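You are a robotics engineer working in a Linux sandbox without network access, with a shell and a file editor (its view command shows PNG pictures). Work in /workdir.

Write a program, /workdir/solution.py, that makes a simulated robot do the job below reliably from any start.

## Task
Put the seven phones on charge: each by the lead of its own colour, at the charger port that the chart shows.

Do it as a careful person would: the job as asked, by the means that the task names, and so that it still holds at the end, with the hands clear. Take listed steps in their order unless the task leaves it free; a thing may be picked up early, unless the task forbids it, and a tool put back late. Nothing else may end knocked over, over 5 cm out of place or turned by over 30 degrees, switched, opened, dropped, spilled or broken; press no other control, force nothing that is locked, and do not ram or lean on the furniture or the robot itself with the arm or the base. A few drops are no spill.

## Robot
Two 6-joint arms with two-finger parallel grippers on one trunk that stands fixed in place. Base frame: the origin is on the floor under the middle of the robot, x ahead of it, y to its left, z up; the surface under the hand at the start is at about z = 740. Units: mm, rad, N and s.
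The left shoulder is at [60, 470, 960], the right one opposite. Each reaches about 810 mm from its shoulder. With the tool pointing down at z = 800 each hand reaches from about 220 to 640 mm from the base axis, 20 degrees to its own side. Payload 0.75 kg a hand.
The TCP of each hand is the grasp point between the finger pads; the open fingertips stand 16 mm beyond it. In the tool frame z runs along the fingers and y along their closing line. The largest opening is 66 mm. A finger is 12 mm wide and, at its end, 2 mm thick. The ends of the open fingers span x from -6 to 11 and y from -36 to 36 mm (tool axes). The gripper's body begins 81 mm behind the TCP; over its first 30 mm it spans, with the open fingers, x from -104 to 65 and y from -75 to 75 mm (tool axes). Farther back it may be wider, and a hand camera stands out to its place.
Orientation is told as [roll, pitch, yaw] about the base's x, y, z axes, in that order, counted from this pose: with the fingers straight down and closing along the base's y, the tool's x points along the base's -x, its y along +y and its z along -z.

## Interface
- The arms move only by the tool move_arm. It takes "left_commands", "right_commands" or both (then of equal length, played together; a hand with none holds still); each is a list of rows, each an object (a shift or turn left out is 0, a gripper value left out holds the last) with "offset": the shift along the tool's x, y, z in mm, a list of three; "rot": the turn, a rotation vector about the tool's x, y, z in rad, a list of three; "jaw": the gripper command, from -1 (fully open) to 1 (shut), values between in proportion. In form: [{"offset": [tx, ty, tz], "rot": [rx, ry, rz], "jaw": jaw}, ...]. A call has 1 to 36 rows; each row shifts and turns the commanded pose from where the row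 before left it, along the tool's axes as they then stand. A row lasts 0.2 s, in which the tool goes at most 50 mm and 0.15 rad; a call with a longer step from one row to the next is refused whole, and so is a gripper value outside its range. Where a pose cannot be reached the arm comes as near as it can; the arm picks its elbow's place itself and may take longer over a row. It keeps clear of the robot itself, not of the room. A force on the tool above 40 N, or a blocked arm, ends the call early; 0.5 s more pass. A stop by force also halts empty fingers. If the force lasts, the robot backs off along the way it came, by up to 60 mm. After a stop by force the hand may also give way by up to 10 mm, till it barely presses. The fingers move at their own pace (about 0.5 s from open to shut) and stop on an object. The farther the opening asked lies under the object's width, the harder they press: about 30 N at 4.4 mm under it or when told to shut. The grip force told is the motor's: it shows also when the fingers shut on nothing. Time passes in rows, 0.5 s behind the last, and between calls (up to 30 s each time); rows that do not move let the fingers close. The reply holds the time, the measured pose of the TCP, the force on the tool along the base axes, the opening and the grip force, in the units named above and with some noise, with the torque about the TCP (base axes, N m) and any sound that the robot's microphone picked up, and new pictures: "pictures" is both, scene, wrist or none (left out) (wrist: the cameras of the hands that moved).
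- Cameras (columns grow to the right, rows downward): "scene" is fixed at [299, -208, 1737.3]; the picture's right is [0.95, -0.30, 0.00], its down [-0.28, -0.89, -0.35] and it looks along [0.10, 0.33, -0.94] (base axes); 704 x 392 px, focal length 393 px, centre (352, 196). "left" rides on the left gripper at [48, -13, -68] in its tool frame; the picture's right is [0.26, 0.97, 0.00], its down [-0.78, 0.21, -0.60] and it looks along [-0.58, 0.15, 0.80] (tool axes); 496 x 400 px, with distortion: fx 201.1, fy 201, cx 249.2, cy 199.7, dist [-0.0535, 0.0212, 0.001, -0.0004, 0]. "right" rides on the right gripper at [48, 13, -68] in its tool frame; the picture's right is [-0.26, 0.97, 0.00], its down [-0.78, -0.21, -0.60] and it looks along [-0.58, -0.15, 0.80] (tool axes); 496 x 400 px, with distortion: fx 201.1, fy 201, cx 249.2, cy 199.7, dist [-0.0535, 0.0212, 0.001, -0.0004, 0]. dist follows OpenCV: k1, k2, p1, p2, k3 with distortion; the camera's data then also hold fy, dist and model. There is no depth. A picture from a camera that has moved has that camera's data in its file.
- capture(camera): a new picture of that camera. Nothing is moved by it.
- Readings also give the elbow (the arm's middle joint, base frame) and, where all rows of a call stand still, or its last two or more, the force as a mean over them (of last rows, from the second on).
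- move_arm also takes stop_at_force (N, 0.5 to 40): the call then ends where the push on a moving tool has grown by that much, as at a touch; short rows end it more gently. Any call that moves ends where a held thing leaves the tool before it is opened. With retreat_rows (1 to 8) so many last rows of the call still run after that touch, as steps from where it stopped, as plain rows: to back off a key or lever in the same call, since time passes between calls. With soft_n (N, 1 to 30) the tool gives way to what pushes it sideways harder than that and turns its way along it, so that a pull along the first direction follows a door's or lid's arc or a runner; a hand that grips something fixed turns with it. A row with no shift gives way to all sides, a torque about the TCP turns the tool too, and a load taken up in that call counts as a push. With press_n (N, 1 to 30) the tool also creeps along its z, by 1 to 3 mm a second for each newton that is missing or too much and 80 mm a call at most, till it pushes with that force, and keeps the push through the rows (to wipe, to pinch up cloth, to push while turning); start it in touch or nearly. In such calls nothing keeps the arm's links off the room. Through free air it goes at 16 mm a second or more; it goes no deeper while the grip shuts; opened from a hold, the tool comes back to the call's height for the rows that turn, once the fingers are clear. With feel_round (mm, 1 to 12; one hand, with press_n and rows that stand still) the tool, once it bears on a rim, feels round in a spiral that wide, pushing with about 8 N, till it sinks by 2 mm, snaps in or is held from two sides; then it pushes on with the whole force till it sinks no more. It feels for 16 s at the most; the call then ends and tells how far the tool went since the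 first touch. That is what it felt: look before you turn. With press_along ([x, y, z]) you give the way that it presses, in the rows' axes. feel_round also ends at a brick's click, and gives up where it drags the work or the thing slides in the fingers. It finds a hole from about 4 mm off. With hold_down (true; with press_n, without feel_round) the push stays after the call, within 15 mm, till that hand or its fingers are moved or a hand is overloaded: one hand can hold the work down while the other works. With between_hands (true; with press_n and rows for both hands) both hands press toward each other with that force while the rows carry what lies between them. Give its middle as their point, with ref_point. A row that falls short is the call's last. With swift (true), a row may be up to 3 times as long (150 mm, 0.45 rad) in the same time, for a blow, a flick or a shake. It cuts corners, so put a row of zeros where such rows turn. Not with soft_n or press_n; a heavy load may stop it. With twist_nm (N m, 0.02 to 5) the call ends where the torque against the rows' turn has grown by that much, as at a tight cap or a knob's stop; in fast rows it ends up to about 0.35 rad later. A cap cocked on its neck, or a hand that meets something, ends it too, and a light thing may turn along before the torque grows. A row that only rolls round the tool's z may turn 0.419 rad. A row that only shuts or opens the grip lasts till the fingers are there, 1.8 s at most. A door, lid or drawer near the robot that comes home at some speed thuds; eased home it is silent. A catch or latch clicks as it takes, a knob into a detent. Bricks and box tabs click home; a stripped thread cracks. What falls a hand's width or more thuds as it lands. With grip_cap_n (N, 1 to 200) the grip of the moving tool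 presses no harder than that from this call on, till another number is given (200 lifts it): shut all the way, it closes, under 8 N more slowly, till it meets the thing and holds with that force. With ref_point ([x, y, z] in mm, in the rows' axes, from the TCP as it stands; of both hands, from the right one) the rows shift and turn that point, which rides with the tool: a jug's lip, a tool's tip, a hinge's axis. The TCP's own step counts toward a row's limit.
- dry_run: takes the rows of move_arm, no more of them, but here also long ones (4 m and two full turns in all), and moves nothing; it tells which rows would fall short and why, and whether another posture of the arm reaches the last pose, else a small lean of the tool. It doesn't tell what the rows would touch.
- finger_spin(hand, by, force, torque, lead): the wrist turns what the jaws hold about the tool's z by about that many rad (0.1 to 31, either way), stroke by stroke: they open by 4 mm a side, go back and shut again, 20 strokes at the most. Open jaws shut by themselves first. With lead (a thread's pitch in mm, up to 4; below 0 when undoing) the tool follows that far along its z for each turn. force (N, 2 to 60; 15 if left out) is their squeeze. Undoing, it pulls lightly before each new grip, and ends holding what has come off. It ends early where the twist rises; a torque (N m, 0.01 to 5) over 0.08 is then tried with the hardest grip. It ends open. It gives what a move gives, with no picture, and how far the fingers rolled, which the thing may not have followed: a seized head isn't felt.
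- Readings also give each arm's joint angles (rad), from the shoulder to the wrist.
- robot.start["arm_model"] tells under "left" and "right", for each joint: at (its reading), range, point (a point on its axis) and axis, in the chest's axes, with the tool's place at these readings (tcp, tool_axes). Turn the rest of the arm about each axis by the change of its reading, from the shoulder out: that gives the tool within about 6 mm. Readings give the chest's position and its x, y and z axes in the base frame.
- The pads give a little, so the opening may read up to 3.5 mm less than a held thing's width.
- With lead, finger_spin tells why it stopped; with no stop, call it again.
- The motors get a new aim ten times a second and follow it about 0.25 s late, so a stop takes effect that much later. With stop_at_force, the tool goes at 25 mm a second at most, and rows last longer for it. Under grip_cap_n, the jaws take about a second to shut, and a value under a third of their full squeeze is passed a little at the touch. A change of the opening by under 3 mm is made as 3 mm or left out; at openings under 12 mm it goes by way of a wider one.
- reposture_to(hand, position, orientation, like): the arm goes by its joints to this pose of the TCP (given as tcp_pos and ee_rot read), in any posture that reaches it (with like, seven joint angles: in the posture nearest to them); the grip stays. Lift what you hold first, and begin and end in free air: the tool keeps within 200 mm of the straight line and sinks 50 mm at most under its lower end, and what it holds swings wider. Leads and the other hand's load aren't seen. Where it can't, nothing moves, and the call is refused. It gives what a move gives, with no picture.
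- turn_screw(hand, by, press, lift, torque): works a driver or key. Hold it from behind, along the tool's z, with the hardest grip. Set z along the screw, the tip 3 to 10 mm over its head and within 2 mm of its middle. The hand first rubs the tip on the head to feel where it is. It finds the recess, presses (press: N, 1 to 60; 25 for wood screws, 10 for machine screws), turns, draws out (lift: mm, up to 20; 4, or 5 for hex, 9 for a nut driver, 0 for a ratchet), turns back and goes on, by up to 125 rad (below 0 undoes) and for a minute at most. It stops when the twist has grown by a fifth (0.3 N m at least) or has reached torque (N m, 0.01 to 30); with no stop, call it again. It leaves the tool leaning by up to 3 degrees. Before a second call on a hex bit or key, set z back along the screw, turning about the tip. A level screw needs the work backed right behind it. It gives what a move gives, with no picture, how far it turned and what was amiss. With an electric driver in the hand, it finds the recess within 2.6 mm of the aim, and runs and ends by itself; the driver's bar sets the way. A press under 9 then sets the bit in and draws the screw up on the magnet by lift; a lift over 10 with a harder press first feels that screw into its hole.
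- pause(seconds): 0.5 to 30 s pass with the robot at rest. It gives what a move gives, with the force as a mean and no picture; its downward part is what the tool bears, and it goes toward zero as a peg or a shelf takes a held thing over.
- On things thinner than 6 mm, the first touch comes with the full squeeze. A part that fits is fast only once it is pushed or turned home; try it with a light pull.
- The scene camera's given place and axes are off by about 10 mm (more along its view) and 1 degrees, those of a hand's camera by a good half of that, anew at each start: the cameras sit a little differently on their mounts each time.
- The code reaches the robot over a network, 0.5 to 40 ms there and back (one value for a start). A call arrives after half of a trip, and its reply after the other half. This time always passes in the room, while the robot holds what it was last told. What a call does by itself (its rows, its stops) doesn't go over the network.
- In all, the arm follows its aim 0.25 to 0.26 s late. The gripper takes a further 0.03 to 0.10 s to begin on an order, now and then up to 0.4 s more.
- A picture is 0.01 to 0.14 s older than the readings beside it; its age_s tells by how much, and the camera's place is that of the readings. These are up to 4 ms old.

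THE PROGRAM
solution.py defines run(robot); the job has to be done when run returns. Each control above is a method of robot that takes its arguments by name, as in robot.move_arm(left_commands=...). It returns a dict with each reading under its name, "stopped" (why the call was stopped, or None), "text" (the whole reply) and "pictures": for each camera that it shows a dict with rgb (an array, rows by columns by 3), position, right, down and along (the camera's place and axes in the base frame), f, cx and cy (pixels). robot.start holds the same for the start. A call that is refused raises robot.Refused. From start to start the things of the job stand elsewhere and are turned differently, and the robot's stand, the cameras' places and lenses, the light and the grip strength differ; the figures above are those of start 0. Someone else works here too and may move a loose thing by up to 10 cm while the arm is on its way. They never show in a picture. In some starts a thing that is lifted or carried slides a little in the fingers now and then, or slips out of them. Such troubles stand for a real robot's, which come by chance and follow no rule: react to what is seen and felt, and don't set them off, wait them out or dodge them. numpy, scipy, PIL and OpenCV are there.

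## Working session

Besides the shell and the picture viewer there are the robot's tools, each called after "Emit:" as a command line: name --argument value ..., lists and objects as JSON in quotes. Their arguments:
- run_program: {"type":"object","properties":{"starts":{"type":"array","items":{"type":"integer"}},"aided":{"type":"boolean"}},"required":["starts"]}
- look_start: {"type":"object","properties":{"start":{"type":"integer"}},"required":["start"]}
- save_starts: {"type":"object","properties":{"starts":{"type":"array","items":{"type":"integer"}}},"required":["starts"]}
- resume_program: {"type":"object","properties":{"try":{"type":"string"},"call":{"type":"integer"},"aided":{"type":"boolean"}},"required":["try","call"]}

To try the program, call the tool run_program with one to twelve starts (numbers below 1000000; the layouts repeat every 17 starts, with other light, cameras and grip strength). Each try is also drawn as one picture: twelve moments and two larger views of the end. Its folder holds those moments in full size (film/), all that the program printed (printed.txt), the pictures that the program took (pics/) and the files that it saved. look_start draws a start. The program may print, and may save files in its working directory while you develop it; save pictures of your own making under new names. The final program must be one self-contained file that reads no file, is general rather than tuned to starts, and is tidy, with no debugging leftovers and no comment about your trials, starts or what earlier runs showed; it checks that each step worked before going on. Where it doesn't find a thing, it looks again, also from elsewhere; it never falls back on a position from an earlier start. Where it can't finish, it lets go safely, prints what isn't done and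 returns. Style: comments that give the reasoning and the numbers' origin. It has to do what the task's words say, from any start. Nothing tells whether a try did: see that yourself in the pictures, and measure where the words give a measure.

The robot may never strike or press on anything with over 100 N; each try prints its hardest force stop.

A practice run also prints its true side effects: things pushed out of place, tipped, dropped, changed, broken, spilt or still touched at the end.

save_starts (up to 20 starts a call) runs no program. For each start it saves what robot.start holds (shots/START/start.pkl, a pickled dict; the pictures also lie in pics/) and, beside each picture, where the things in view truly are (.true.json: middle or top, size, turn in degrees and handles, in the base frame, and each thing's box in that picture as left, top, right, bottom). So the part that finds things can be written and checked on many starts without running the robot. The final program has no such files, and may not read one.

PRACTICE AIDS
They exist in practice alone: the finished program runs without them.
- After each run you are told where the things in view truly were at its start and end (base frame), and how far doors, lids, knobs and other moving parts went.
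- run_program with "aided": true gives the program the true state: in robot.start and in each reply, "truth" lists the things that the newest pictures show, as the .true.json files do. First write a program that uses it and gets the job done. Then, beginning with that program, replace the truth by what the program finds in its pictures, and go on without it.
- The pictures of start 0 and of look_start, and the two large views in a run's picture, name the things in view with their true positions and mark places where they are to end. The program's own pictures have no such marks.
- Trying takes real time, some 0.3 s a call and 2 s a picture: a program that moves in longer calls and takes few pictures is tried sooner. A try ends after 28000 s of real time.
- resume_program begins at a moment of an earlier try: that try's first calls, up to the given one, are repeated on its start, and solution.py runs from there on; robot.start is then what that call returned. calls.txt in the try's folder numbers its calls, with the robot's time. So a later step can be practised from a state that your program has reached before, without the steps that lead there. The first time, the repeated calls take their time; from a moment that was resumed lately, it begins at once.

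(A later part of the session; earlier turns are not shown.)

```bash
cd /workdir; sed -n 520,745p src/f_job.py; cat src/g_run.py
```

```text
        arm.locate(picture)
        # Seen from right above, a cord shows in its true place even where it does not touch the table.
        strip = np.moveaxis(np.mgrid[-8:5:2, -15:16, 0:1][..., 0], 0, -1)
        like = sample(likeness(picture, colour), picture.pixels(arm.camera.inv()(pose(strip)))).mean(0)
        k = np.argmax(np.convolve(like + 1, [0.2] * 5, "same") - abs(strip[0, :, 1]) / 30)
        note('  cord', k - 15, like[k])  #dev
        if like[k] < -0.3:
            raise Trouble(f"the {colour} cord is not where it was seen")
        pose = pose @ Pose(p=strip[0, k] * Y)
        arm.go(hand_at(BARE, pose, grip).shifted(16 * Z))
        arm.descend(hand_at(BARE, pose, grip))
        self.shut(End(colour, BARE), pose, grip)
        # The pads press a cord to 2 mm or less.
        if not arm.holding or arm.opening > 4.2:
            raise Trouble(f"the fingers did not shut on the {colour} cord alone")

    def grip_seated(self, end):
        """The best grip on a plug in its mouth."""
        self.seated.remove(end)  # or it would stand in its own way
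        grip = self.direct_grip(end, Pose(p=self.mouths[end]))
        self.seated.add(end)
        if grip is None:
            raise Trouble("no hand can take it")
        return grip

    def pick_seated(self, end, grip):
        """Comes down on a plug in its mouth by the way that it went in."""
        arm, pose, aside = self.use(grip.arm), Pose(p=self.mouths[end] - 0.6 * X), self.detour(end) * Y
        hand = hand_at(end.plug, pose, grip)
        arm.travel(hand.shifted(aside + ROAM_Z * Z), opening=end.plug.width + 2 * GAP)
        for shift in (aside + 45 * Z, aside + 15 * Z, 15 * Z):
            arm.go(hand.shifted(shift), look=True)
            arm.locate(arm.picture())
        arm.descend(hand)
        self.shut(end, pose, grip)

    def press_home(self, end):
        """Squares and pushes a plug that its cord has tugged at, and that may have left its latch unheard."""
        self.pick_seated(end, self.grip_seated(end))
        if self.hold.lie == "flat":
            self.hold.push(self.mouths[end], 8)
        self.let_go()

    def shut(self, end, pose, grip):
        grip.arm.grip(0)
        note('  shut', grip.arm.opening, grip.arm.reply[grip.arm.side + '_grasp_force'], grip.arm.hand.minus(hand_at(end.plug, pose, grip)) * SC)  #dev
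        self.hold = Hold(end, grip, pose)

    def let_go(self):
        if self.hold.home:
            self.seated.add(self.hold.end)
            self.seen[self.hold.end] = Pose(p=self.mouths[self.hold.end])
            self.mishaps = 0
        arm, plug, self.hold = self.hold.arm, self.hold.plug, None
        arm.grip(plug.width + 2 * GAP)
        arm.nudge(-45 * arm.hand.R[:, 2], pace=15)
        arm.rise()

    def tipping_place(self, near):
        """A plug that stands on its side falls flat if it is let go leaning by more than 30 degrees."""
        hold = self.hold
        hold.grip = hold.grip._replace(roll=42 * DEG)
        for roll in np.tile(self.chance.permutation([-1, 1]), 2) * hold.grip.roll:
            # How far a twisted cord rolls it back depends on the way that the cord runs, so that is varied.
            ahead, aside, heading = self.mishaps * self.chance.uniform(-1, 1, 3) * [15, 40, 20 * DEG]
            turned = turn(heading * Z) @ turn(roll * X)
            if place := self.free_place(hold.end, hold.grip, near + [ahead, aside, 0], turned):
                return place
        return None

    def put_down(self, place):
        hold = self.hold
        if hold.askew:
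            place = self.tipping_place(place.p) or place
        # A low carry disturbs other leads least, but the loops of plugged ones stand off the table.
        way = np.linspace(hold.tip, place.p, 30)
        loops = cv2.dilate(self.foreign(hold.end), np.ones((31, 31)))
        height = CARRY_Z if sample(loops, cells(way)).max() > 0.6 or clearance(way, self.columns) < 15 else 22
        hold.lift(self.columns, height)
        note('  lay', hold.lie, height, place.p, place.heading / DEG, place.roll / DEG)  #dev
        hold.lay_down(place, height)
        self.seen[hold.end] = place.level
        self.let_go()

    def shift(self, end, pose):
        """Lays a plug that is in the way, turned away or on the other hand's side where it can be taken."""
        options = sorted(self.grips(end.plug, pose, self.foreign(end, pose)), key=lambda o: o[1] - min(o[0], 14))
        for _, _, grip in options[:12]:
            if place := self.free_place(end, grip, pose.p):
                # Cords may have moved since that part of the table was last seen.
                self.overlook(place.p * [1, 1, 0], 200)
                place = self.free_place(end, grip, pose.p) or place
                note('  shift', grip.arm.side, grip.lean / DEG, grip.back)  #dev
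                self.pick(end, self.approach(end, pose, grip), grip)
                self.drags[end] = 0
                return self.put_down(place)
        self.drag(end, pose)

    def drag_options(self, end, pose, way):
        """(cost, plug or bare cord, where to take it, where to leave it, grip, where the plug then lies)"""
        foreign = self.foreign(end, pose, way)
        at_fingers, at_plug = cv2.blur(foreign, (11, 11)), cv2.blur(foreign, (17, 23))
        lies, holds = middle_of(end, pose), [(end.plug, pose, 0.0)]
        for k in range(2, len(way) - 2, 2):
            holds.append((BARE, cord_spot(way, k), np.linalg.norm(way[0] - lies) + 5 * k))
        lengths = np.repeat([40, 60, 85, 115], 13)
        steps, parts = lengths[:, None] * np.tile(COMPASS[6:19], (4, 1)), np.linspace(0, 1, 30)[:, None]
        for plug, start, trailing in holds:
            spot = start(-plug.length / 2 * X)
            # The plug follows like a trailer, once the slack is taken up.
            pulled = np.linalg.norm(spot + steps - lies, axis=1) - trailing
            ends_up = lies + unit(spot + steps - lies) * pulled[:, None]
            # A cord that the fingers meet is pushed for all the rest of their way.
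            ploughed = (sample(at_fingers, cells(spot + parts[..., None] * steps)) * (1 - parts)).mean(0) * lengths ** 2
            costs = (ploughed / 40 + 60 * sample(at_plug, cells(ends_up)) + 2 * self.snared(end, ends_up)
                     + (lengths + trailing) / 60 + 2 * (plug is BARE) + 30 * (pulled < 30))
            for other in self.seated.intersection(ends_of(end.colour)):
                # Neither draw the cord taut to the plugged end, nor pinch that end's strand as well.
                costs += 30 * (np.linalg.norm(spot + steps - self.mouths[other], axis=1) + trailing > CORD)
                strands = under(self.leads[end.colour], start, -10, 10, 0.5, 7).mean() / 0.29
                costs += 15 * (plug is BARE) * max(strands - 1.2, 0)
            for ease, drawback, grip in self.grips(plug, start, foreign):
                for k in np.argsort(costs)[:15]:
                    goal = Pose(p=(spot + steps[k] + plug.length / 2 * X) * [1, 1, 0] + plug.height / 2 * Z)
                    yield costs[k] + drawback - min(ease, 8) / 2, plug, start, goal, grip, ends_up[k]

    def drag(self, end, pose):
        """Slides a plug into the open, by its body or its cord; what is not lifted hooks nothing."""
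        self.drags[end] += 1
        options = sorted(self.drag_options(end, pose, self.follow_cord(end, pose)), key=lambda option: option[0])
        for _, plug, start, goal, grip, ends_up in options[:300]:
            arm, hand = grip.arm, hand_at(plug, goal, grip)
            if arm.ease(hand) > 0 and clearance(hand(hand_points(plug.width + 2 * GAP)), self.columns) > 2:
                break
        else:
            raise Trouble("neither it nor its cord lies where a hand can take it")
        note('  drag', _, plug.name, start.p, start.heading / DEG, goal.p, ends_up, arm.side, grip.lean / DEG, grip.back)  #dev
        if plug is BARE:
            self.pick_cord(end.colour, start, grip)
        else:
            self.pick(end, self.approach(end, start, grip), grip)
        arm.nudge(6 * Z)
        # The joints' friction reads as up to 15 N; much more than that means that something is snagged.
        arm.go(hand.shifted(5 * Z), pace=5, stop_at_force=25)
        self.seen[end] = Pose(p=ends_up + end.plug.length / 2 * X)
        self.let_go()

    def laying(self, arm, length, facing):
        """The hand's way for laying out the current lead, of which this length hangs from the fingers.

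        facing: how the fingers are to face, counted from the direction in which the hanging end comes to lie.
        """
        colour, (x, y, _) = self.current, np.moveaxis(TABLE, -1, 0)
        # It must stay on the table and out of the plugged leads' loops; lying on loose ones is the lesser evil.
        ground = 30.0 * ((x < TABLE_EDGE) | (x > -15) | (y < -410) | (y > 450))
        for other in COLOURS.keys() - {colour}:
            ground += 20 * (self.leads[other] > 0.5)
            if not self.loose(other):
                ground = np.maximum(ground, 12 * self.snare(other, End(colour, WIDE), TABLE))
        plugs = np.mgrid[length - 95:length - 20:5, -50:51:5, 0:1].reshape(3, -1).T
        cord = np.mgrid[-10:length - 95:5, -40:41:5, 0:1].reshape(3, -1).T
        # Close to the robot's stand a leaning hand cannot come down on a plug.
        ground, for_plugs = np.float32([ground, ground + 15 * (x < -235)])
        goal = np.mean(self.course(colour)[2:]) + self.mishaps * self.chance.uniform(-60, 60)

        def cost(place):
            return (sample(for_plugs, cells(place(plugs))).mean() + sample(ground, cells(place(cord))).mean() / 2
                    + abs(place.heading) + abs(place(0.8 * length * X)[1] - goal) / 150)

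        places = [Pose(turn(heading * DEG * Z), spot) for heading in range(-90, 91, 15)
                  for spot in np.mgrid[-265:-204:15, -400:441:20, 0:1].reshape(3, -1).T]
        for place in sorted(places, key=cost):
            if cost(place) > 12:
                break
            way = [hand_at(BARE, place @ Pose(turn(facing * Z), ahead * length * X), Grip(arm, 0, 0))
                   .shifted(height * length * Z) for ahead, height in LAYING]
            if all(arm.ease(hand) > 2 for hand in way):
                note('  laying', arm.side, length, place.p, place.heading / DEG, cost(place))  #dev
                return way
        raise Trouble(f"there is no room to lay the {colour} lead down afresh")

    def lay_out(self, way):
        arm = self.hold.arm
        for end in ends_of(self.hold.end.colour):
            self.seen.pop(end, None)
        arm.travel(way[0], pace=15)
        for hand in way[1:]:
            arm.go(hand, pace=8)
        self.let_go()

    def middle_grips(self, ways, middles):
        """(cost, where to take the cord, grip, steps from its middle)"""
        for way, middle in zip(ways, middles):
            foreign = self.foreign(End(self.current, BARE), None, way)
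            for k in range(max(middle - 18, 2), len(way) - 2, 2):
                start, off = cord_spot(way, k), abs(k - middle)
                crossed = under(foreign, start, -25, 25, 0, 4).mean()
                for ease, drawback, grip in self.grips(BARE, start, foreign):
                    if not grip.lean and grip.arm.ease(hand_at(BARE, start, grip).shifted(150 * Z)) > 0:
                        yield drawback + 150 * crossed - min(ease, 8) / 2 + off / 3, start, grip, off

    def relay(self):
        """Takes the current lead up by its middle, which draws it out from under others, and lays it on top.

        The cord remembers the U that it first lay in, so it comes down in that shape with both plugs flat.
        """
        ways = self.trace_lead(self.current) if self.lying(self.current) else []
        options = list(self.middle_grips(ways, [MIDDLE] * 2))
        if not options:
            ways = [self.stray_cord(self.current)]
            options = list(self.middle_grips(ways, [len(ways[0]) // 2]))
        if not options:
            raise Trouble(f"the middle of the {self.current} lead is out of reach")
        _, start, grip, off = min(options, key=lambda option: option[0])
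        note('  relay', self.current, _, start.p, start.heading / DEG, off, grip.arm.side)  #dev
        # The inside of the bend has to face the plugs again, or the cord would be twisted.
        inside = start.inv()(np.vstack(ways).mean(0))[1]
        way = self.laying(grip.arm, 5 * (MIDDLE + off) + 10, -np.copysign(90 * DEG, inside))
        self.pick_cord(self.current, start, grip)
        grip.arm.nudge(150 * Z, pace=12)
        self.lay_out(way)
        if off < 12:
            self.untidy.discard(self.current)

    def draw_out(self, end):
        """Unplugs the one end of a tangled lead, and pulls it out far enough for its middle to lie free."""


def run(robot):
    robot = Spy(robot)  #dev
    job = Job(robot)
    if RESUME: load_job(job, RESUME)  #dev
    # Either stage gets a second go if it breaks off.
    #final prepared = job.attempt(job.prepare) or job.attempt(job.prepare)
    prepared = RESUME or job.attempt(job.prepare) or job.attempt(job.prepare)  #dev
    if prepared and not job.attempt(job.work):
        job.attempt(job.work)
    dump(robot.start)  #dev
    for arm in job.arms:
        try:
            job.park(arm)
        except Trouble as trouble:
            print(f"While parking, {trouble}.")
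    undone = [f"the {plug.name} {colour} plug" for colour in COLOURS for plug in (WIDE, NARROW)
              if End(colour, plug) not in job.seated]
    print("Not plugged in: " + ", ".join(undone) + "." if undone else "All seven phones are on charge.")
```

```bash
cd /workdir; cat src/e_hold.py; cat dev/lib.py; cat dev/rev0.py
```

```text
# ---------------------------------------------------------------- one plug in one hand

FINGERTIP = np.array([[-0.4, 0, 16], [9.3, 0, 16]])  # its front and rear corner, tool frame
CARRY_Z = 78.0  # just clear of the phones: the higher a plug goes, the more it tugs at other leads
ROAM_Z = 85.0  # for empty fingertips: over the phones and the cords that hang from them
GAP = 5.5  # from finger to plug before the grip: twice the hand's error, yet little room for a cord

End = namedtuple("End", "colour plug")
# The fingers lean forward by `lean` and meet the lead `back` mm behind the plug's shoulder;
# they lean sideways with a rolled plug by as much as `roll`.
Grip = namedtuple("Grip", "arm lean back roll", defaults=[0.0])


def hand_at(plug, pose, grip):
    """The hand that grips a plug in this pose, with the fingertips as low as its underside."""
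    hand, roll = aim([0, 0, 0], grip.lean), np.clip(pose.roll, -grip.roll, grip.roll)
    tips, spot = hand(FINGERTIP), pose(-grip.back * X)
    # Heights from one picture are up to 3 mm off, so a plug that seems so near a top lies on it.
    top = CHARGER_TOP if spot[0] > 0 and spot[2] - plug.height / 2 > CHARGER_TOP - 5 else 0
    room = (spot[2] - top - (plug.width / 2 + 2) * abs(np.sin(roll))) / np.cos(roll)
    hand = hand.shifted(-np.r_[tips.mean(0)[:2], tips[:, 2].min() + min(plug.height / 2 + 3, room)])
    return Pose(turn(pose.heading * Z) @ turn(roll * X), spot) @ hand


def hand_points(opening):
    """Points on the outside of the fingers, the camera and the gripper's body (tool frame)."""
    up = np.arange(0, 84, 4.0)[:, None]
    finger = np.vstack([[x, opening / 2 + 2.1, 16] + up * [slope, 0.44, -1]
                        for x, slope in ((-0.4, -0.37), (4.5, -0.08), (9.3, 0.2))])
    return np.vstack([finger, finger * [1, -1, 1], np.mgrid[35:66:10, -36:37:12, -56:-55].reshape(3, -1).T,
                      np.mgrid[-104:66:13, -75:76:15, -81:-80].reshape(3, -1).T])


def hand_over(plug, place, grip):
    """The hand that lets a plug go at this place; rolled, it comes near the table with its body too."""
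    hand = hand_at(plug, place, grip)
    return hand.shifted((2 + 4 * abs(place.roll) - hand(hand_points(plug.width + 2 * GAP))[:, 2].min()) * Z)


def clearance(points, columns):
    """How far the points stay from upright columns, each given as its x range, y range and top."""
    x, y, z = points.T[..., None]
    near, far, right, left, top = np.transpose(columns)
    return np.max([near - x, x - far, right - y, y - left, z - top], 0).min()


class Hold:
    """A plug between the fingers; `inside` is its pose in the hand's frame."""

    def __init__(self, end, grip, pose):
        self.end, self.grip, self.inside = end, grip, grip.arm.hand.inv() @ pose
        self.arm, self.plug = grip.arm, end.plug
        self.snaps = np.inf  # how many had been heard when this plug came to its mouth
        self.square()

    def square(self):
        """The fingers centre and square a plug, and leave the rest of its pose as it was."""
        square = aim([0, 0, 0], self.grip.lean).inv()
        self.inside = square.moved(self.inside.minus(square) * [1, 0, 1, 0, 1, 0])

    @property
    def home(self):
        """A plug snaps audibly as it latches; neither its depth nor the force tells that as surely."""
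        return self.arm.snaps > self.snaps

    @property
    def lie(self):
        """How the plug lies between the fingers, by their opening; None if that fits no side of it."""
        # The pads give by about half a millimetre. Corner to corner a plug is 1.5 mm wider than flat;
        # a cord caught beside it adds more than two, and the other kind of plug differs by four.
        width = self.arm.opening + 0.6
        if -1.3 < width - self.plug.width < 2:
            return "flat" if width < self.plug.width + 0.7 else "on edge"
        return "on its side" if abs(width + 0.5 - self.plug.height) < 1 else None

    @property
    def askew(self):
        return self.plug is not BARE and self.lie in ("on edge", "on its side")

    @property
    def tip(self):
        return (self.arm.hand @ self.inside)(self.plug.tongue * X)

    def hand_for(self, tip):
        """The hand pose that holds the plug level and straight with its tip at this point."""
        return Pose(p=tip - self.plug.tongue * X) @ self.inside.inv()

    def check(self):
        if self.lie not in ("flat", "on edge"):
            raise Trouble(f"the fingers are {self.arm.opening} mm apart, which is not the plug's width")

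    def lift(self, columns, height=CARRY_Z):
        """Draws the plug back from whatever is over it, and raises it."""
        pose, half = self.arm.hand @ self.inside, self.plug.width / 2
        body = pose(np.mgrid[-self.plug.length:self.plug.tongue:8j, -half:half:3j, 0:1].reshape(3, -1).T)
        back = next((b for b in range(0, 60, 5) if clearance(body - b * X, columns) > 3), 60)
        if back:
            self.arm.nudge(-back * X + Z)
        self.arm.nudge(max(height - pose.p[2], 0) * Z, pace=15)

    def lay_down(self, place, height):
        hand = hand_over(self.plug, place, self.grip)
        self.arm.travel(hand.shifted(height * Z))
        self.arm.go(hand.shifted(8 * Z))
        self.arm.nudge((hand.p[2] - self.arm.hand.p[2]) * Z)

    def measure(self):
        """Finds the plug between the fingers, and the hand before the station, in the last picture."""
        arm = self.arm
        self.check()
        picture = arm.picture()
        near = finger_mask(picture, arm.mount, arm.opening, [np.sign(arm.mount.p[1])])
        # The fingers leave it free only to slide and pivot in their own plane, unless a twisted cord
        # had rolled it and they have caught it corner to corner, which is 25 degrees off flat.
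        rolls, play = ((-25, 0, 25), 7) if self.askew else ((0,), 1)
        if not self.askew:
            self.square()  # a push may have set it flat
        prior = spread(3, 0.3, 3, play * DEG, 5 * DEG, play * DEG)
        fit = fit_plug(picture, arm.mount, *self.end, self.inside, prior, hidden=near)
        if fit.share < (0.95 if self.askew else 0.75):
            slips = [self.inside @ Pose(turn(np.array([roll, pitch, 0]) * DEG), (shift - self.grip.back) * X)
                     @ Pose(p=self.grip.back * X) for roll in rolls for pitch in (-15, 0, 15) for shift in (-4, 4)]
            # Seen end on, a plug's outline fits almost anywhere, so a large pivot has to fit clearly better.
            fit = max([fit] + [fit_plug(picture, arm.mount, *self.end, slip, prior, 8, near) for slip in slips],
                      key=lambda f: f.share - overspill(picture, arm.mount, *self.end, f.pose)
                      - 0.3 * abs((self.inside.inv() @ f.pose).minus(Pose())[4]))
        note('  measure', fit.share, len(fit.seated), (self.inside.inv() @ fit.pose).minus(Pose()) * SC, arm.opening)  #dev
        snap(picture, arm.mount, self.plug, fit.pose)  #dev
        if fit.share < 0.6:
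            raise Trouble("the plug cannot be made out between the fingers")
        self.inside = fit.pose
        if self.inside.inv()(FINGERTIP)[:, 0].max() > -2:
            raise Trouble("the fingers are too far forward for the plug to go home")
        c = arm.hand  #dev
        arm.locate(picture, covered=picture.cover([(arm.mount.inv() @ self.inside)(body_corners(self.plug, 1))]))
        note('  locate', arm.hand.minus(c) * SC)  #dev

    def line_up(self, mouth):
        """Brings the tip up to the mouth, until it touches or is 3 mm in."""
        arm = self.arm
        arm.go(self.hand_for(mouth - 19 * X), pace=10, look=True)
        self.measure()
        # While all joints keep turning one way their friction stays the same, so small
        # corrections are followed; once one reverses, the hand sticks for millimetres.
        for gap in (14, 10, 7, 5, 3.5, 2.5):
            arm.nudge((mouth - gap * X - self.tip) * [1, 0.6, 0.6])
            note('  gap', gap, self.tip - mouth, arm.force)  #dev
        # The force reading is mostly friction, so the touch shows as the hand falling behind.
        lag = 0.0
        while lag < 2.0 and self.tip[0] < mouth[0] + 3:
            before = self.tip[0]
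            arm.nudge(X + (mouth - self.tip) * [0, 0.6, 0.6])
            lag = max(0.0, lag + 1 - (self.tip[0] - before))
            note('  feel', lag, self.tip - mouth, arm.force)  #dev

    def push(self, mouth, jab):
        """Pushes straight in, ever harder, until the plug latches or is seen to miss; then relaxes."""
        arm, touch, free, tongue = self.arm, self.tip, self.arm.command, self.plug.tongue
        force, aside, missed, bottomed = 0.0, np.zeros(3), False, False
        while force < 38 and not (bottomed or missed):
            # The latch takes a millimetre early, where the plug can still swing; one more step ends that.
            bottomed, near_stop = self.home, np.linalg.norm(arm.force) > 33
            if bottomed and near_stop:
                break
            # Friction can bring the reading to the robot's 40 N stop before the push is enough.
            # That stop acts a quarter second late, so one larger step still takes effect.
            force += jab if near_stop else 4 if bottomed else 2
            # Pivoting between the pads, the plug would buckle sideways unless the hand is held to its line.
            aside = 0.8 * aside + 0.6 * (touch - self.tip) * [0, 1, 1]
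            pushing = free.shifted(arm.in_base(aside + (self.tip - touch) * X))
            try:
                arm.finish(arm.rows_to(pushing.moved(arm.give(self.inside(tongue * X), force * X)), 20, 1))
            except Trouble:
                missed = True
            note('  push', force, self.tip - mouth, arm.force, self.home, missed)  #dev
            depth = self.tip[0] - mouth[0]
            missed |= abs(self.tip - touch)[1:].max() > 3 or depth > tongue + 4.5 or force >= 18 and depth < 0.5
        arm.finish(arm.rows_to(free.shifted(arm.in_base((self.tip - touch - 2) * X)), 10))
        note('  relaxed', self.tip - mouth, arm.force, self.home)  #dev

    def pull(self):
        """Pulls straight back, ever harder, until the plug is out of its mouth."""
        arm, start, free, pops = self.arm, self.tip, self.arm.command, self.arm.pops
        for force in range(4, 41, 3):
            # The arm gives way round its shoulder, so a straight line slackens the pull; a plain
            # shift of 0.7 mm for each newton stands in for a third of it and makes up for that.
            pulling = free.shifted(arm.in_base((self.tip - start - 0.7 * force) * X))
            try:
                arm.finish(arm.rows_to(pulling.moved(arm.give(self.inside.p, -0.65 * force * X)), 20, 1))
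            except Trouble:
                break
            note('  pull', force, self.tip - start, arm.force, arm.pops > pops)  #dev
            if arm.pops > pops or start[0] - self.tip[0] > self.plug.tongue:
                break
        out = arm.pops > pops or start[0] - self.tip[0] > self.plug.tongue
        arm.finish(arm.rows_to(free.shifted(arm.in_base(-30 * out * X)), 10))
        if not out:
            self.snaps = -1  # what holds against such a pull is latched
            raise Trouble("the plug does not come out")

    def insert(self, mouth, detour):
        """detour: how far aside to come down, because a cord hangs over the mouth."""
        arm = self.arm
        # Coming down close to the station keeps the cords of other leads behind the plug.
        arm.travel(self.hand_for((mouth - 38 * X + detour * Y) * [1, 1, 0] + CARRY_Z * Z))
        if detour:
            arm.go(self.hand_for(mouth - 30 * X + detour * Y + 5 * Z))
        # From any higher, a narrow plug would show against its phone's rim, which has the same colour.
        above = 0 if self.plug is NARROW else 5 if detour else 12
        arm.go(self.hand_for(mouth - 33 * X + above * Z), look=True)
        self.snaps = arm.snaps
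        # The mouth's chamfer catches about a millimetre, so that is the step of the search.
        for k, aside in enumerate((0 * Z, Z, -Z, 2 * Z, 1.2 * Y, -1.2 * Y, -2 * Z)):
            self.measure()
            self.line_up(mouth + aside)
            self.push(mouth + aside, min(8 + 4 * k, 16))
            if self.home:
                return
            note('  MISSED')  #dev
            arm.nudge((mouth[0] - 33 - self.tip[0]) * X, look=True)
        raise Trouble("the plug does not go in")
import pickle,glob,time,sys
exec(''.join(open(f).read() for f in sorted(glob.glob('/workdir/src/[a-y]_*.py'))))
exec(open('/workdir/dev/devbase.py').read())
def told(r,s): return Pose(Rotation.from_euler('xyz',r[s+'_ee_rot']).as_matrix()@DOWN,r[s+'_tcp_pos'])
def replay(logs,start,s,cmd=None):
    "yields log entry, commanded pose"
    cmd=cmd or told(start,s)
    for l in logs:
        for row in l['args'].get(s+'_commands',[]): cmd=cmd@Pose(turn(np.round(row.get('rot',[0,0,0]),3)),np.round(row.get('offset',[0,0,0]),1))
        if s+'_commands' in l['args']:
            if l['r']['stopped']: cmd=told(l['r'],s)
            yield l,cmd
class Fake:
    class Refused(Exception): pass
    def __init__(s,start): s.start=start;s.n=0
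    def reposture_to(s,**k): raise s.Refused()
def grid(ims,cols,out='v/a.png'):
    ims=list(ims)
    while len(ims)%cols: ims.append(np.zeros_like(ims[0]))
    cv2.imwrite(out,np.vstack([np.hstack(ims[i:i+cols]) for i in range(0,len(ims),cols)]))
def note(*a): print(*[fmt(x) for x in a])
def views(run,upto=9999):
    "replays the calibration of a Job run; yields (call, arm, picture, log entry)"
    start,logs=load(run)
    arms={s:Arm(Fake(start),s) for s in('left','right')};sh={s:[] for s in arms}
    for l in logs:
        if l['n']>upto: break
        for s,a in arms.items():
            if s+'_commands' not in l['args']: continue
            a.read(l['r'])
            if s not in l['r']['pictures']: continue
            rgb(l['r']['pictures'][s]);p=a.picture();sh[s].append((p,a.opening))
            if len(sh[s])==2: a.mount=fit_mount(s,sh[s])
            if len(sh[s])>2: a.locate(p,len(sh[s])==3);yield l['n'],a,p,l

def load(run,pictures=True):
    "start, logs; each picture gets 'file', and rgb(p) reads it"
    d=glob.glob('/workdir/runs/'+run.replace('_start','_').replace('_','_start'))[0]
    start,logs=pickle.load(open(d+'/log.pkl','rb'))
    ps=[p for l in logs for p in l['r']['pictures'].values()]
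    fs=sorted(glob.glob(d+'/pics/*.png'),key=lambda f:int(f.split('/')[-1].split('_')[0]))
    for p,f in zip(ps,fs[len(fs)-len(ps):]): p['file']=f
    return start,logs
def rgb(p):
    if 'rgb' not in p: p['rgb']=cv2.imread(p['file'])[:,:,::-1].copy()
    return p['rgb']
exec(open('/workdir/dev/lib.py').read())
import json,os
# camera poses (station frame) of the last review's pictures of runs without logs
num=lambda f:int(os.path.basename(f).split('_')[0])
def pic(f):
    d=json.load(open(f[:-4]+'.json'));d['rgb']=cv2.imread(f)[:,:,::-1].copy();return Picture(d)
out={}
for d in sorted(glob.glob('/workdir/runs/04[03]_start*'))[int(sys.argv[1])::2]:
    if d.endswith('225'): continue
    fs=sorted(glob.glob(d+'/pics/*.png'),key=num);j=len(fs)-1
    while num(fs[j])-num(fs[j-1])<=3: j-=1
    res=[]
    for side in('right','left'):
        own=[f for f in fs if side in f and num(f)>2]
        a,b=pic(own[0]),pic(own[1]);mount=fit_mount(side,[(a,65.9),(b,34)]) or nominal_mount(side)
        a.fingers=None;wood=wood_in(a)
        ps=[(f,pic(f)) for f in fs[j:] if side in f];cams={}
        def loc(p,guesses,prior):
            hidden=cv2.dilate(finger_mask(p,mount,65.9),np.ones((7,7)))
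            us=lambda c,e,uv:~behind_charger(c.p,e.points)&(sample(hidden,uv)==0)
            fits=[]
            for g in guesses(hidden):
                fits.append(fit_edges([(p,p.value,STATION,us)],g,prior,(5,4,3,2,2,1.5,1.5),glare=True))
                if fits[-1].share>.8 and len(fits[-1].seated)>40: break
            f=max(fits,key=lambda f:len(f.seated),default=None)
            return f if f and f.share>.55 and len(f.seated)>25 else None
        order=list(range(len(ps)))[::1 if side=='left' else -1];corr=None
        for k in order+order[::-1]:
            f,p=ps[k]
            if k not in cams:
                fit=None
                if corr:
                    g=corr[0]@p.told@corr[1];rng=np.random.default_rng(0)
                    fit=loc(p,lambda h:[g]+[g.moved(rng.normal(size=6)*[3,3,2,.01,.01,.01]) for _ in range(30)],spread([5]*3,[1*DEG]*3))
                if not fit and not cams: fit=loc(p,lambda h:search_station(p,p.told,h),spread([20]*3,[3*DEG]*3))
                if not fit: continue
                cams[k]=fit.pose;res.append((f,side,(mount.R,mount.p),wood,(fit.pose.R,fit.pose.p),fit.share))
            shift=Pose(p=cams[k].p-p.told.p);corr=(shift,(shift@p.told).inv()@cams[k])
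    out[d[14:]]=sorted(res,key=lambda r:num(r[0]));print(d[14:],len(fs)-j,len(res),flush=True)
pickle.dump(out,open(f'/workdir/v/rev{sys.argv[1]}.pkl','wb'))
```

```bash
cd /workdir; cat src/c_plugs.py
```

```text
# ---------------------------------------------------------------- colours and plugs

# The leads' colours in a picture that is balanced so that the table's wood reads WOOD.
WOOD = np.array([200.0, 165.0, 110.0])
COLOURS = {"red": (200, 64, 60), "white": (237, 237, 237), "green": (76, 156, 88), "yellow": (226, 192, 62),
           "blue": (68, 108, 195), "purple": (135, 88, 174), "orange": (228, 116, 58)}


def tint(rgb):
    """Place on the colour wheel, the same in light and shade."""
    r, g, b = np.moveaxis(np.asarray(rgb, np.float32), -1, 0)
    return np.stack([r - g, (r + g - 2 * b) / 3 ** 0.5], -1) / (r + g + b + 10)[..., None]


def wood_in(picture):
    """The table's colour in this picture, or None if little of it shows."""
    r, g, b = picture.rgb.reshape(-1, 3).T
    wood = (r > 0.98 * g) & (r < 1.45 * g) & (g > 1.2 * b) & (g < 2 * b) & (b > 35)
    if wood.mean() < 0.1:
        return None
    # Overexposed, the wood has only its blue left to tell how bright it is.
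    colour = np.median(picture.rgb.reshape(-1, 3)[wood], 0)
    return np.where(colour < CLIPPED, colour, WOOD * colour[2] / WOOD[2])


def unlikeness(picture, rgb, palest=0.72, deepest=1.5, brightest=1.1):
    """How far each pixel lies from a colour. Sheen pales that and shade deepens it, along a ray on the wheel."""
    # A clipped channel may be as bright as this colour would have it, going by the other channels.
    mended, spoilt = picture.balanced.copy(), picture.value >= CLIPPED
    pixels, sound = mended[spoilt], picture.rgb[spoilt] < CLIPPED
    light = np.minimum((pixels * sound).sum(1) / (sound @ rgb + 1e-6), brightest)
    mended[spoilt] = np.maximum(pixels, ~sound * np.outer(light, rgb))
    here, ray = tint(mended), tint(rgb)
    depth = np.clip(here @ ray / (ray @ ray + 1e-6), palest, deepest)
    return np.hypot(here[..., 0] - depth * ray[0], here[..., 1] - depth * ray[1])


def likeness(picture, colour):
    """From -1 to 1: how surely each pixel has this colour."""
    if not picture.likeness:
        distances = {name: unlikeness(picture, rgb) for name, rgb in COLOURS.items()}
        distances["wood"] = unlikeness(picture, WOOD, 0.85, 1.2, 1.4)
        for name, rgb in COLOURS.items():
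            margin = np.min([far for rival, far in distances.items() if rival != name], 0) - distances[name]
            # Black things have any tint, and bare metal has that of white.
            lit = (picture.balanced.max(-1) / max(rgb) - (0.45 if name == "white" else 0.25)) / 0.1
            picture.likeness[name] = np.clip(np.minimum(margin / 0.05, lit), -1, 1).astype(np.float32)
    return picture.likeness[colour]


def lead_likeness(picture, colour):
    """The same, less what only passes for this lead: bare tongues, and other leads' rims blurred into the wood."""
    like = likeness(picture, colour).copy()
    rims = {"orange": ["red"], "purple": ["blue"], "white": ["blue", "purple", "green"], "yellow": ["green"]}
    for other in rims.get(colour, []):
        like[cv2.dilate(likeness(picture, other), np.ones((5, 5))) > np.maximum(like - 0.9, -0.3)] = -1
    if colour == "white":
        _, labels, boxes, _ = cv2.connectedComponentsWithStats((like > 0).astype(np.uint8))
        like[(boxes[:, 2:4].max(1) < 18)[labels]] = -1
    return like


# A plug's frame: the origin is where the tongue leaves the body, x runs out along the tongue.
# The bodies are boxes with rounded edges; sizes in mm as measured in pictures.
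Plug = namedtuple("Plug", "name length width height tongue tip_width tip_height")
WIDE = Plug("wide", 27.3, 16.4, 8.75, 9.0, 12.0, 2.7)
NARROW = Plug("narrow", 25.5, 12.7, 8.0, 6.5, 8.3, 0.7)
BARE = Plug("bare", 0.0, 4.0, 4.0, 0.0, 0.0, 0.0)  # a spot on the cord, for taking hold there
ROOT, TIP = 1, 2  # tags of the edges where the tongue comes into view and where it ends
ROUNDING, SLEEVE, CORD = 1.15, 10.0, 390.0  # edge radius; lengths of the cord's sleeves and of the cord


def corners(low, high):
    return np.array([[x, y, z] for x in (low[0], high[0]) for y in (low[1], high[1]) for z in (low[2], high[2])], float)


def body_corners(plug, grown=0.0):
    half = np.array([0, plug.width / 2, plug.height / 2]) + grown
    return corners(-half - plug.length * X, half)


def plug_outline(plug, eye, without=None):
    """The outline as seen from `eye` (plug frame), less where the cord crosses it and less one tag."""
    edges, axes = Edges(), np.eye(3)
    half = np.array([plug.length, plug.width, plug.height]) / 2 - ROUNDING
    for a, b, c in ((0, 1, 2), (1, 2, 0), (2, 0, 1)):
        for s, t in ((1, 1), (1, -1), (-1, 1), (-1, -1)):
            core = s * half[b] * axes[b] + t * half[c] * axes[c] - plug.length / 2 * X
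            view = (eye - core) * (1 - axes[a])
            lean = ROUNDING / max(np.linalg.norm(view), ROUNDING)
            for side in (1, -1):
                out = lean * unit(view) + side * np.sqrt(1 - lean ** 2) * np.cross(axes[a], unit(view))
                if out[b] * s > 0 and out[c] * t > 0:
                    middle, reach = core + ROUNDING * out, (half[a] - 0.3) * axes[a]
                    edges.line(middle - reach, middle + reach, -out, int(2 * half[a]))
    tip, half = np.array([plug.tongue, 0, plug.tip_height / 2]), plug.tip_width / 2
    # Seen flatly from behind, the body hides the whole tongue.
    sight = tip + (eye - tip) * (plug.height / 2 - tip[2]) / max(eye[2] - tip[2], 1)
    if sight[0] > 0.7:
        edges.tags[(edges.points[:, 0] > -ROUNDING) & (abs(edges.points[:, 1] - sight[1]) < half)] = ROOT
        edges.line(tip - 0.9 * half * Y, tip + 0.9 * half * Y, -X, int(2 * half), tag=TIP)
    rays = unit(eye - edges.points)
    cord = np.outer(np.linspace(-plug.length - SLEEVE - 10, -plug.length - 1, 12), X)
    apart = np.linalg.norm(np.cross(cord[:, None] - edges.points, rays), axis=2).min(0)
    edges.rows = edges.rows[(apart > 4) & (edges.tags != without)]
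    return edges


def fit_plug(picture, camera, colour, plug, guess, prior, reach=4.0, hidden=None):
    """Refines a plug's pose in the frame that `camera` is given in."""
    hidden = cv2.dilate(picture.fingers if hidden is None else hidden, np.ones((3, 3)), iterations=2)

    def eye(pose):
        return pose.inv() @ camera

    def usable(_camera, _edges, uv):
        return sample(hidden, uv) == 0

    # The colour's likeness pulls in from afar; the picture's own edges are then more exact.
    like = 50 * cv2.GaussianBlur(likeness(picture, colour), (0, 0), 1)
    fits = []
    # A bright tongue passes for part of a white body, a dull one does not; both are tried.
    for vague, exact in ((TIP, None), (ROOT, None)) if colour == "white" else ((TIP, TIP),):
        pose = guess
        for image, reaches, without in ((like, (reach, reach), vague), (like, (3, 2), vague),
                                        (picture.balanced, (1.5, 1.5, 1.2), exact)):
            views = [(picture, image, plug_outline(plug, eye(pose).p, without), usable)]
            fit = fit_edges(views, guess, prior, reaches, pose, eye, faint=6.0, bloom=0.15)
            pose = fit.pose
        fits.append(fit)
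    return max(fits, key=lambda fit: fit.share)


def overspill(picture, camera, colour, plug, pose):
    """Along what part of the outline the colour goes on outside it, as when one face passes for the body."""
    eye = pose.inv() @ camera
    uv, inward, _ = plug_outline(plug, eye.p).project(picture, eye)
    return (sample(likeness(picture, colour), uv - 3 * inward) > 0).mean()


def fit_lying(picture, camera, colour, plug, guess):
    """Refines the pose of a loose plug, seen from behind; a twisted cord may have rolled it any way."""
    level, ray = turn(guess.heading * Z), camera.p - guess.p
    axes = np.kron(np.eye(2), level)
    best = fit_plug(picture, camera, colour, plug, guess, spread(4, 4, 2, 5 * DEG, 5 * DEG, 6 * DEG), 10)
    # The right roll seats nine tenths of the outline; a wrong one, or a plug under a cord, four fifths at most.
    bar = max(best.share - overspill(picture, camera, colour, plug, best.pose) + 0.08, 0.84)
    for roll in np.array([35, -35, 65, -65, 90] if bar < 1 else []) * DEG:
        height = (plug.width * abs(np.sin(roll)) + plug.height * np.cos(roll)) / 2
        rolled = Pose(level @ turn(roll * X), guess.p + ray * (height - guess.p[2]) / ray[2])
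        prior = axes @ spread(4, 4, 1.5, 15 * DEG, 5 * DEG, 8 * DEG) @ axes.T
        fit = fit_plug(picture, camera, colour, plug, rolled, prior, 7)
        if (score := fit.share - overspill(picture, camera, colour, plug, fit.pose)) > bar:
            best, bar = fit, score
    # Upside down, a plug is just the same.
    return best._replace(pose=best.pose @ Pose(turn(np.pi * (best.pose.R[2, 2] < 0) * X)))


class Sighting(namedtuple("Sighting", "score plug pose")):
    @property
    def middle(self):
        return self.pose(-self.plug.length / 2 * X)


def match_body(patch, colour, slant, roll):
    """Score and pose of a plug's middle in a top view of likeness, 1 px to the mm, about its centre."""
    plug = Plug("either", *(np.add(WIDE[1:], NARROW[1:]) / 2))
    matches = []
    for heading in np.arange(0, 360, 10) * DEG:
        pose = Pose(turn(heading * Z)) @ Pose(turn(roll * X), plug.length / 2 * X)

        def shape(points):
            flat = pose(points)[:, :2] - pose(points)[:, 2:] * slant
            hull = cv2.convexHull(np.round(8 * (flat[:, ::-1] + 45)).astype(np.int32))
            return cv2.fillConvexPoly(np.zeros((91, 91), np.uint8), hull, 1, shift=3) > 0

        body, rim = shape(body_corners(plug, -1.0)), shape(body_corners(plug, 3.0))
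        # The cord tells the back from the front.
        cord = shape(corners([-plug.length - SLEEVE - 5, -1, -1], [-plug.length, 1, 1])) & ~body
        rim &= ~shape(body_corners(plug, 1.0)) & ~shape(corners([-plug.length - SLEEVE, -4, -3], [0, 4, 3]))
        if colour == "white":
            rim &= ~shape(corners([0, -6, -2], [plug.tongue, 6, 2]))
        kernel = 0.45 * body / body.sum() - 0.4 * rim / rim.sum() + 0.15 * cord / max(cord.sum(), 1)
        score = cv2.matchTemplate(patch, kernel.astype(np.float32), cv2.TM_CCORR)
        i, j = np.unravel_index(np.argmax(score), score.shape)
        matches.append((float(score[i, j]), Pose(pose.R, [i - 15, j - 15, 0])))
    return max(matches, key=lambda match: match[0])


def table_view(picture, camera, points, steep):
    """Pixels of points on the table, and which of them show, at an elevation whose sine is over `steep`."""
    uv = picture.pixels(camera.inv()(points))
    rays = camera.p - points
    return uv, (picture.inside(uv) & (sample(picture.fingers, uv) == 0) & (unit(rays)[..., 2] > steep)
                & (np.linalg.norm(rays, axis=-1) < 380) & ~on_station(camera.p, points))


def shows(picture, camera, colour, plug, pose):
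    """Whether the plug's colour fills most of what should show of its top."""
    top = np.mgrid[2 - plug.length:-2:10j, -4:4:5j, 3:4].reshape(3, -1).T
    uv = picture.pixels(camera.inv()(pose(top)))
    uv = uv[picture.inside(uv) & (sample(picture.fingers, uv) == 0)]
    return len(uv) > 0 and (sample(likeness(picture, colour), uv) > 0).mean() > 0.4


def spot_plugs(picture, camera, colour, kinds, around, covered, level=0.0, roll=0.0):
    """Plugs of this colour within 170 mm of `around`, best first, that lie at this level, flat or on their sides."""
    low, height = around - 170, level + (7.0 if roll else 4.0)
    x, y = np.mgrid[:340, :340]
    ground = np.stack([x + low[0], y + low[1], np.full(x.shape, height)], -1)
    # Flatter than 20 degrees, or from afar, a plug is too few pixels to judge.
    uv, seen = table_view(picture, camera, ground, steep=0.33)
    seen &= (sample(covered, uv) == 0) & (ground[..., 0] > TABLE_EDGE)
    if level:
        seen &= (ground[..., 0] > -25) & (abs(ground[..., 1]) < CHARGER_HALF + 15)
    like = np.pad(sample(likeness(picture, colour), uv) * seen, 70)
    # Cords are 4 mm thick and vanish under this opening; bodies do not.
    disc = cv2.getStructuringElement(cv2.MORPH_ELLIPSE, (7, 7) if roll else (9, 9))
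    lumps = cv2.morphologyEx((like > 0).astype(np.uint8), cv2.MORPH_OPEN, disc)
    sightings = []
    for _ in range(8):
        if not lumps.any():
            break
        i, j = np.unravel_index(np.argmax(cv2.blur(lumps.astype(np.float32), (15, 15)) * lumps), lumps.shape)
        middle = np.array([low[0] + i - 70, low[1] + j - 70, height])
        ray = camera.p - middle
        score, match = match_body(like[i - 60:i + 61, j - 60:j + 61], colour, ray[:2] / ray[2], roll)
        cv2.circle(lumps, (int(j), int(i)), 12, 0, -1)
        cv2.circle(lumps, (int(j + match.p[1]), int(i + match.p[0])), 20, 0, -1)
        if score > 0.55:
            # Colour bleeds too much to tell the two kinds apart; their edges do it.
            fits = {plug: fit_plug(picture, camera, colour, plug, match.shifted(middle) @ Pose(p=plug.length / 2 * X),
                                   spread(3, 3, 1, 3 * DEG, 3 * DEG, 10 * DEG)) for plug in kinds}
            plug = max(fits, key=lambda kind: fits[kind].share)
            sightings.append(Sighting((score + fits[plug].share) / 2, plug, fits[plug].pose @ Pose(turn(-roll * X))))
    # One body also matches, less well, when it is taken the wrong way round or half off.
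    sightings.sort(key=lambda sighting: -sighting.score)
    return [one for k, one in enumerate(sightings) if one.score > 0.55
            and all(np.linalg.norm(one.middle - better.middle) > 14 for better in sightings[:k])]


def trace_cord(picture, camera, colour, start, headings):
    """The way of a cord over the table, in 5 mm steps, from a point on it for as far as it shows.

    A beam search keeps the smooth ways that stay on the cord's colour; so it goes straight on at crossings.
    """
    # A step on the cord gains 1, one on bare wood loses 0.7, and one where it may be hidden loses little.
    hidden = picture.fingers | (np.max([likeness(picture, other) for other in COLOURS], 0) > 0)
    gains = np.clip(lead_likeness(picture, colour) + 0.3, np.where(hidden, -0.1, -0.7), 1).astype(np.float32)
    gains[[0, -1]] = gains[:, [0, -1]] = -0.1
    start = camera.p + (start - camera.p) * (camera.p[2] - 2) / (camera.p[2] - start[2])
    bends = np.arange(-24, 25, 8) * DEG
    paths, scores = np.tile(start, (len(headings), 1, 1)), np.zeros(len(headings))
    best = 0, paths[0]
    for _ in range(int(CORD / 5)):
        parent = np.repeat(np.arange(len(paths)), len(bends))
        headings = (headings[:, None] + bends).ravel()
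        heads = paths[parent, -1] + 5 * np.c_[np.cos(headings), np.sin(headings), 0 * headings]
        walked = (np.linalg.norm(paths[parent] - heads[:, None], axis=2) < 4).any(1)
        gain = np.where(walked, -0.5, sample(gains, picture.pixels(camera.inv()(heads))))
        scores = scores[parent] + gain - 2 * np.resize(bends, len(heads)) ** 2
        ranked = np.argsort(-scores)
        _, firsts = np.unique(np.c_[heads[:, :2] / 2, headings / 0.2][ranked].round(), axis=0, return_index=True)
        keep = ranked[np.sort(firsts)[:300]]
        paths = np.concatenate([paths[parent[keep]], heads[keep, None]], 1)
        headings, scores = headings[keep], scores[keep]
        if scores[0] > best[0]:
            best = scores[0], paths[0]
    return best[1]


def crossings(picture, camera, colour, way, other):
    """The millimetres along a lead's way at which another lead shows in its stead."""
    fine = np.linspace(way[:-1], way[1:], 5, endpoint=False, axis=1).reshape(-1, 3)
    across = np.cross(Z, unit(np.gradient(fine, axis=0)))
    uv = picture.pixels(camera.inv()(fine + np.array([0, -1, 1])[:, None, None] * across))
    gone = sample(likeness(picture, colour), uv).max(0) < 0
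    gone &= picture.inside(uv[0]) & (sample(picture.fingers, uv[0]) == 0)
    return np.flatnonzero(gone & (sample(lead_likeness(picture, other), uv[0]) > 0.2))
```

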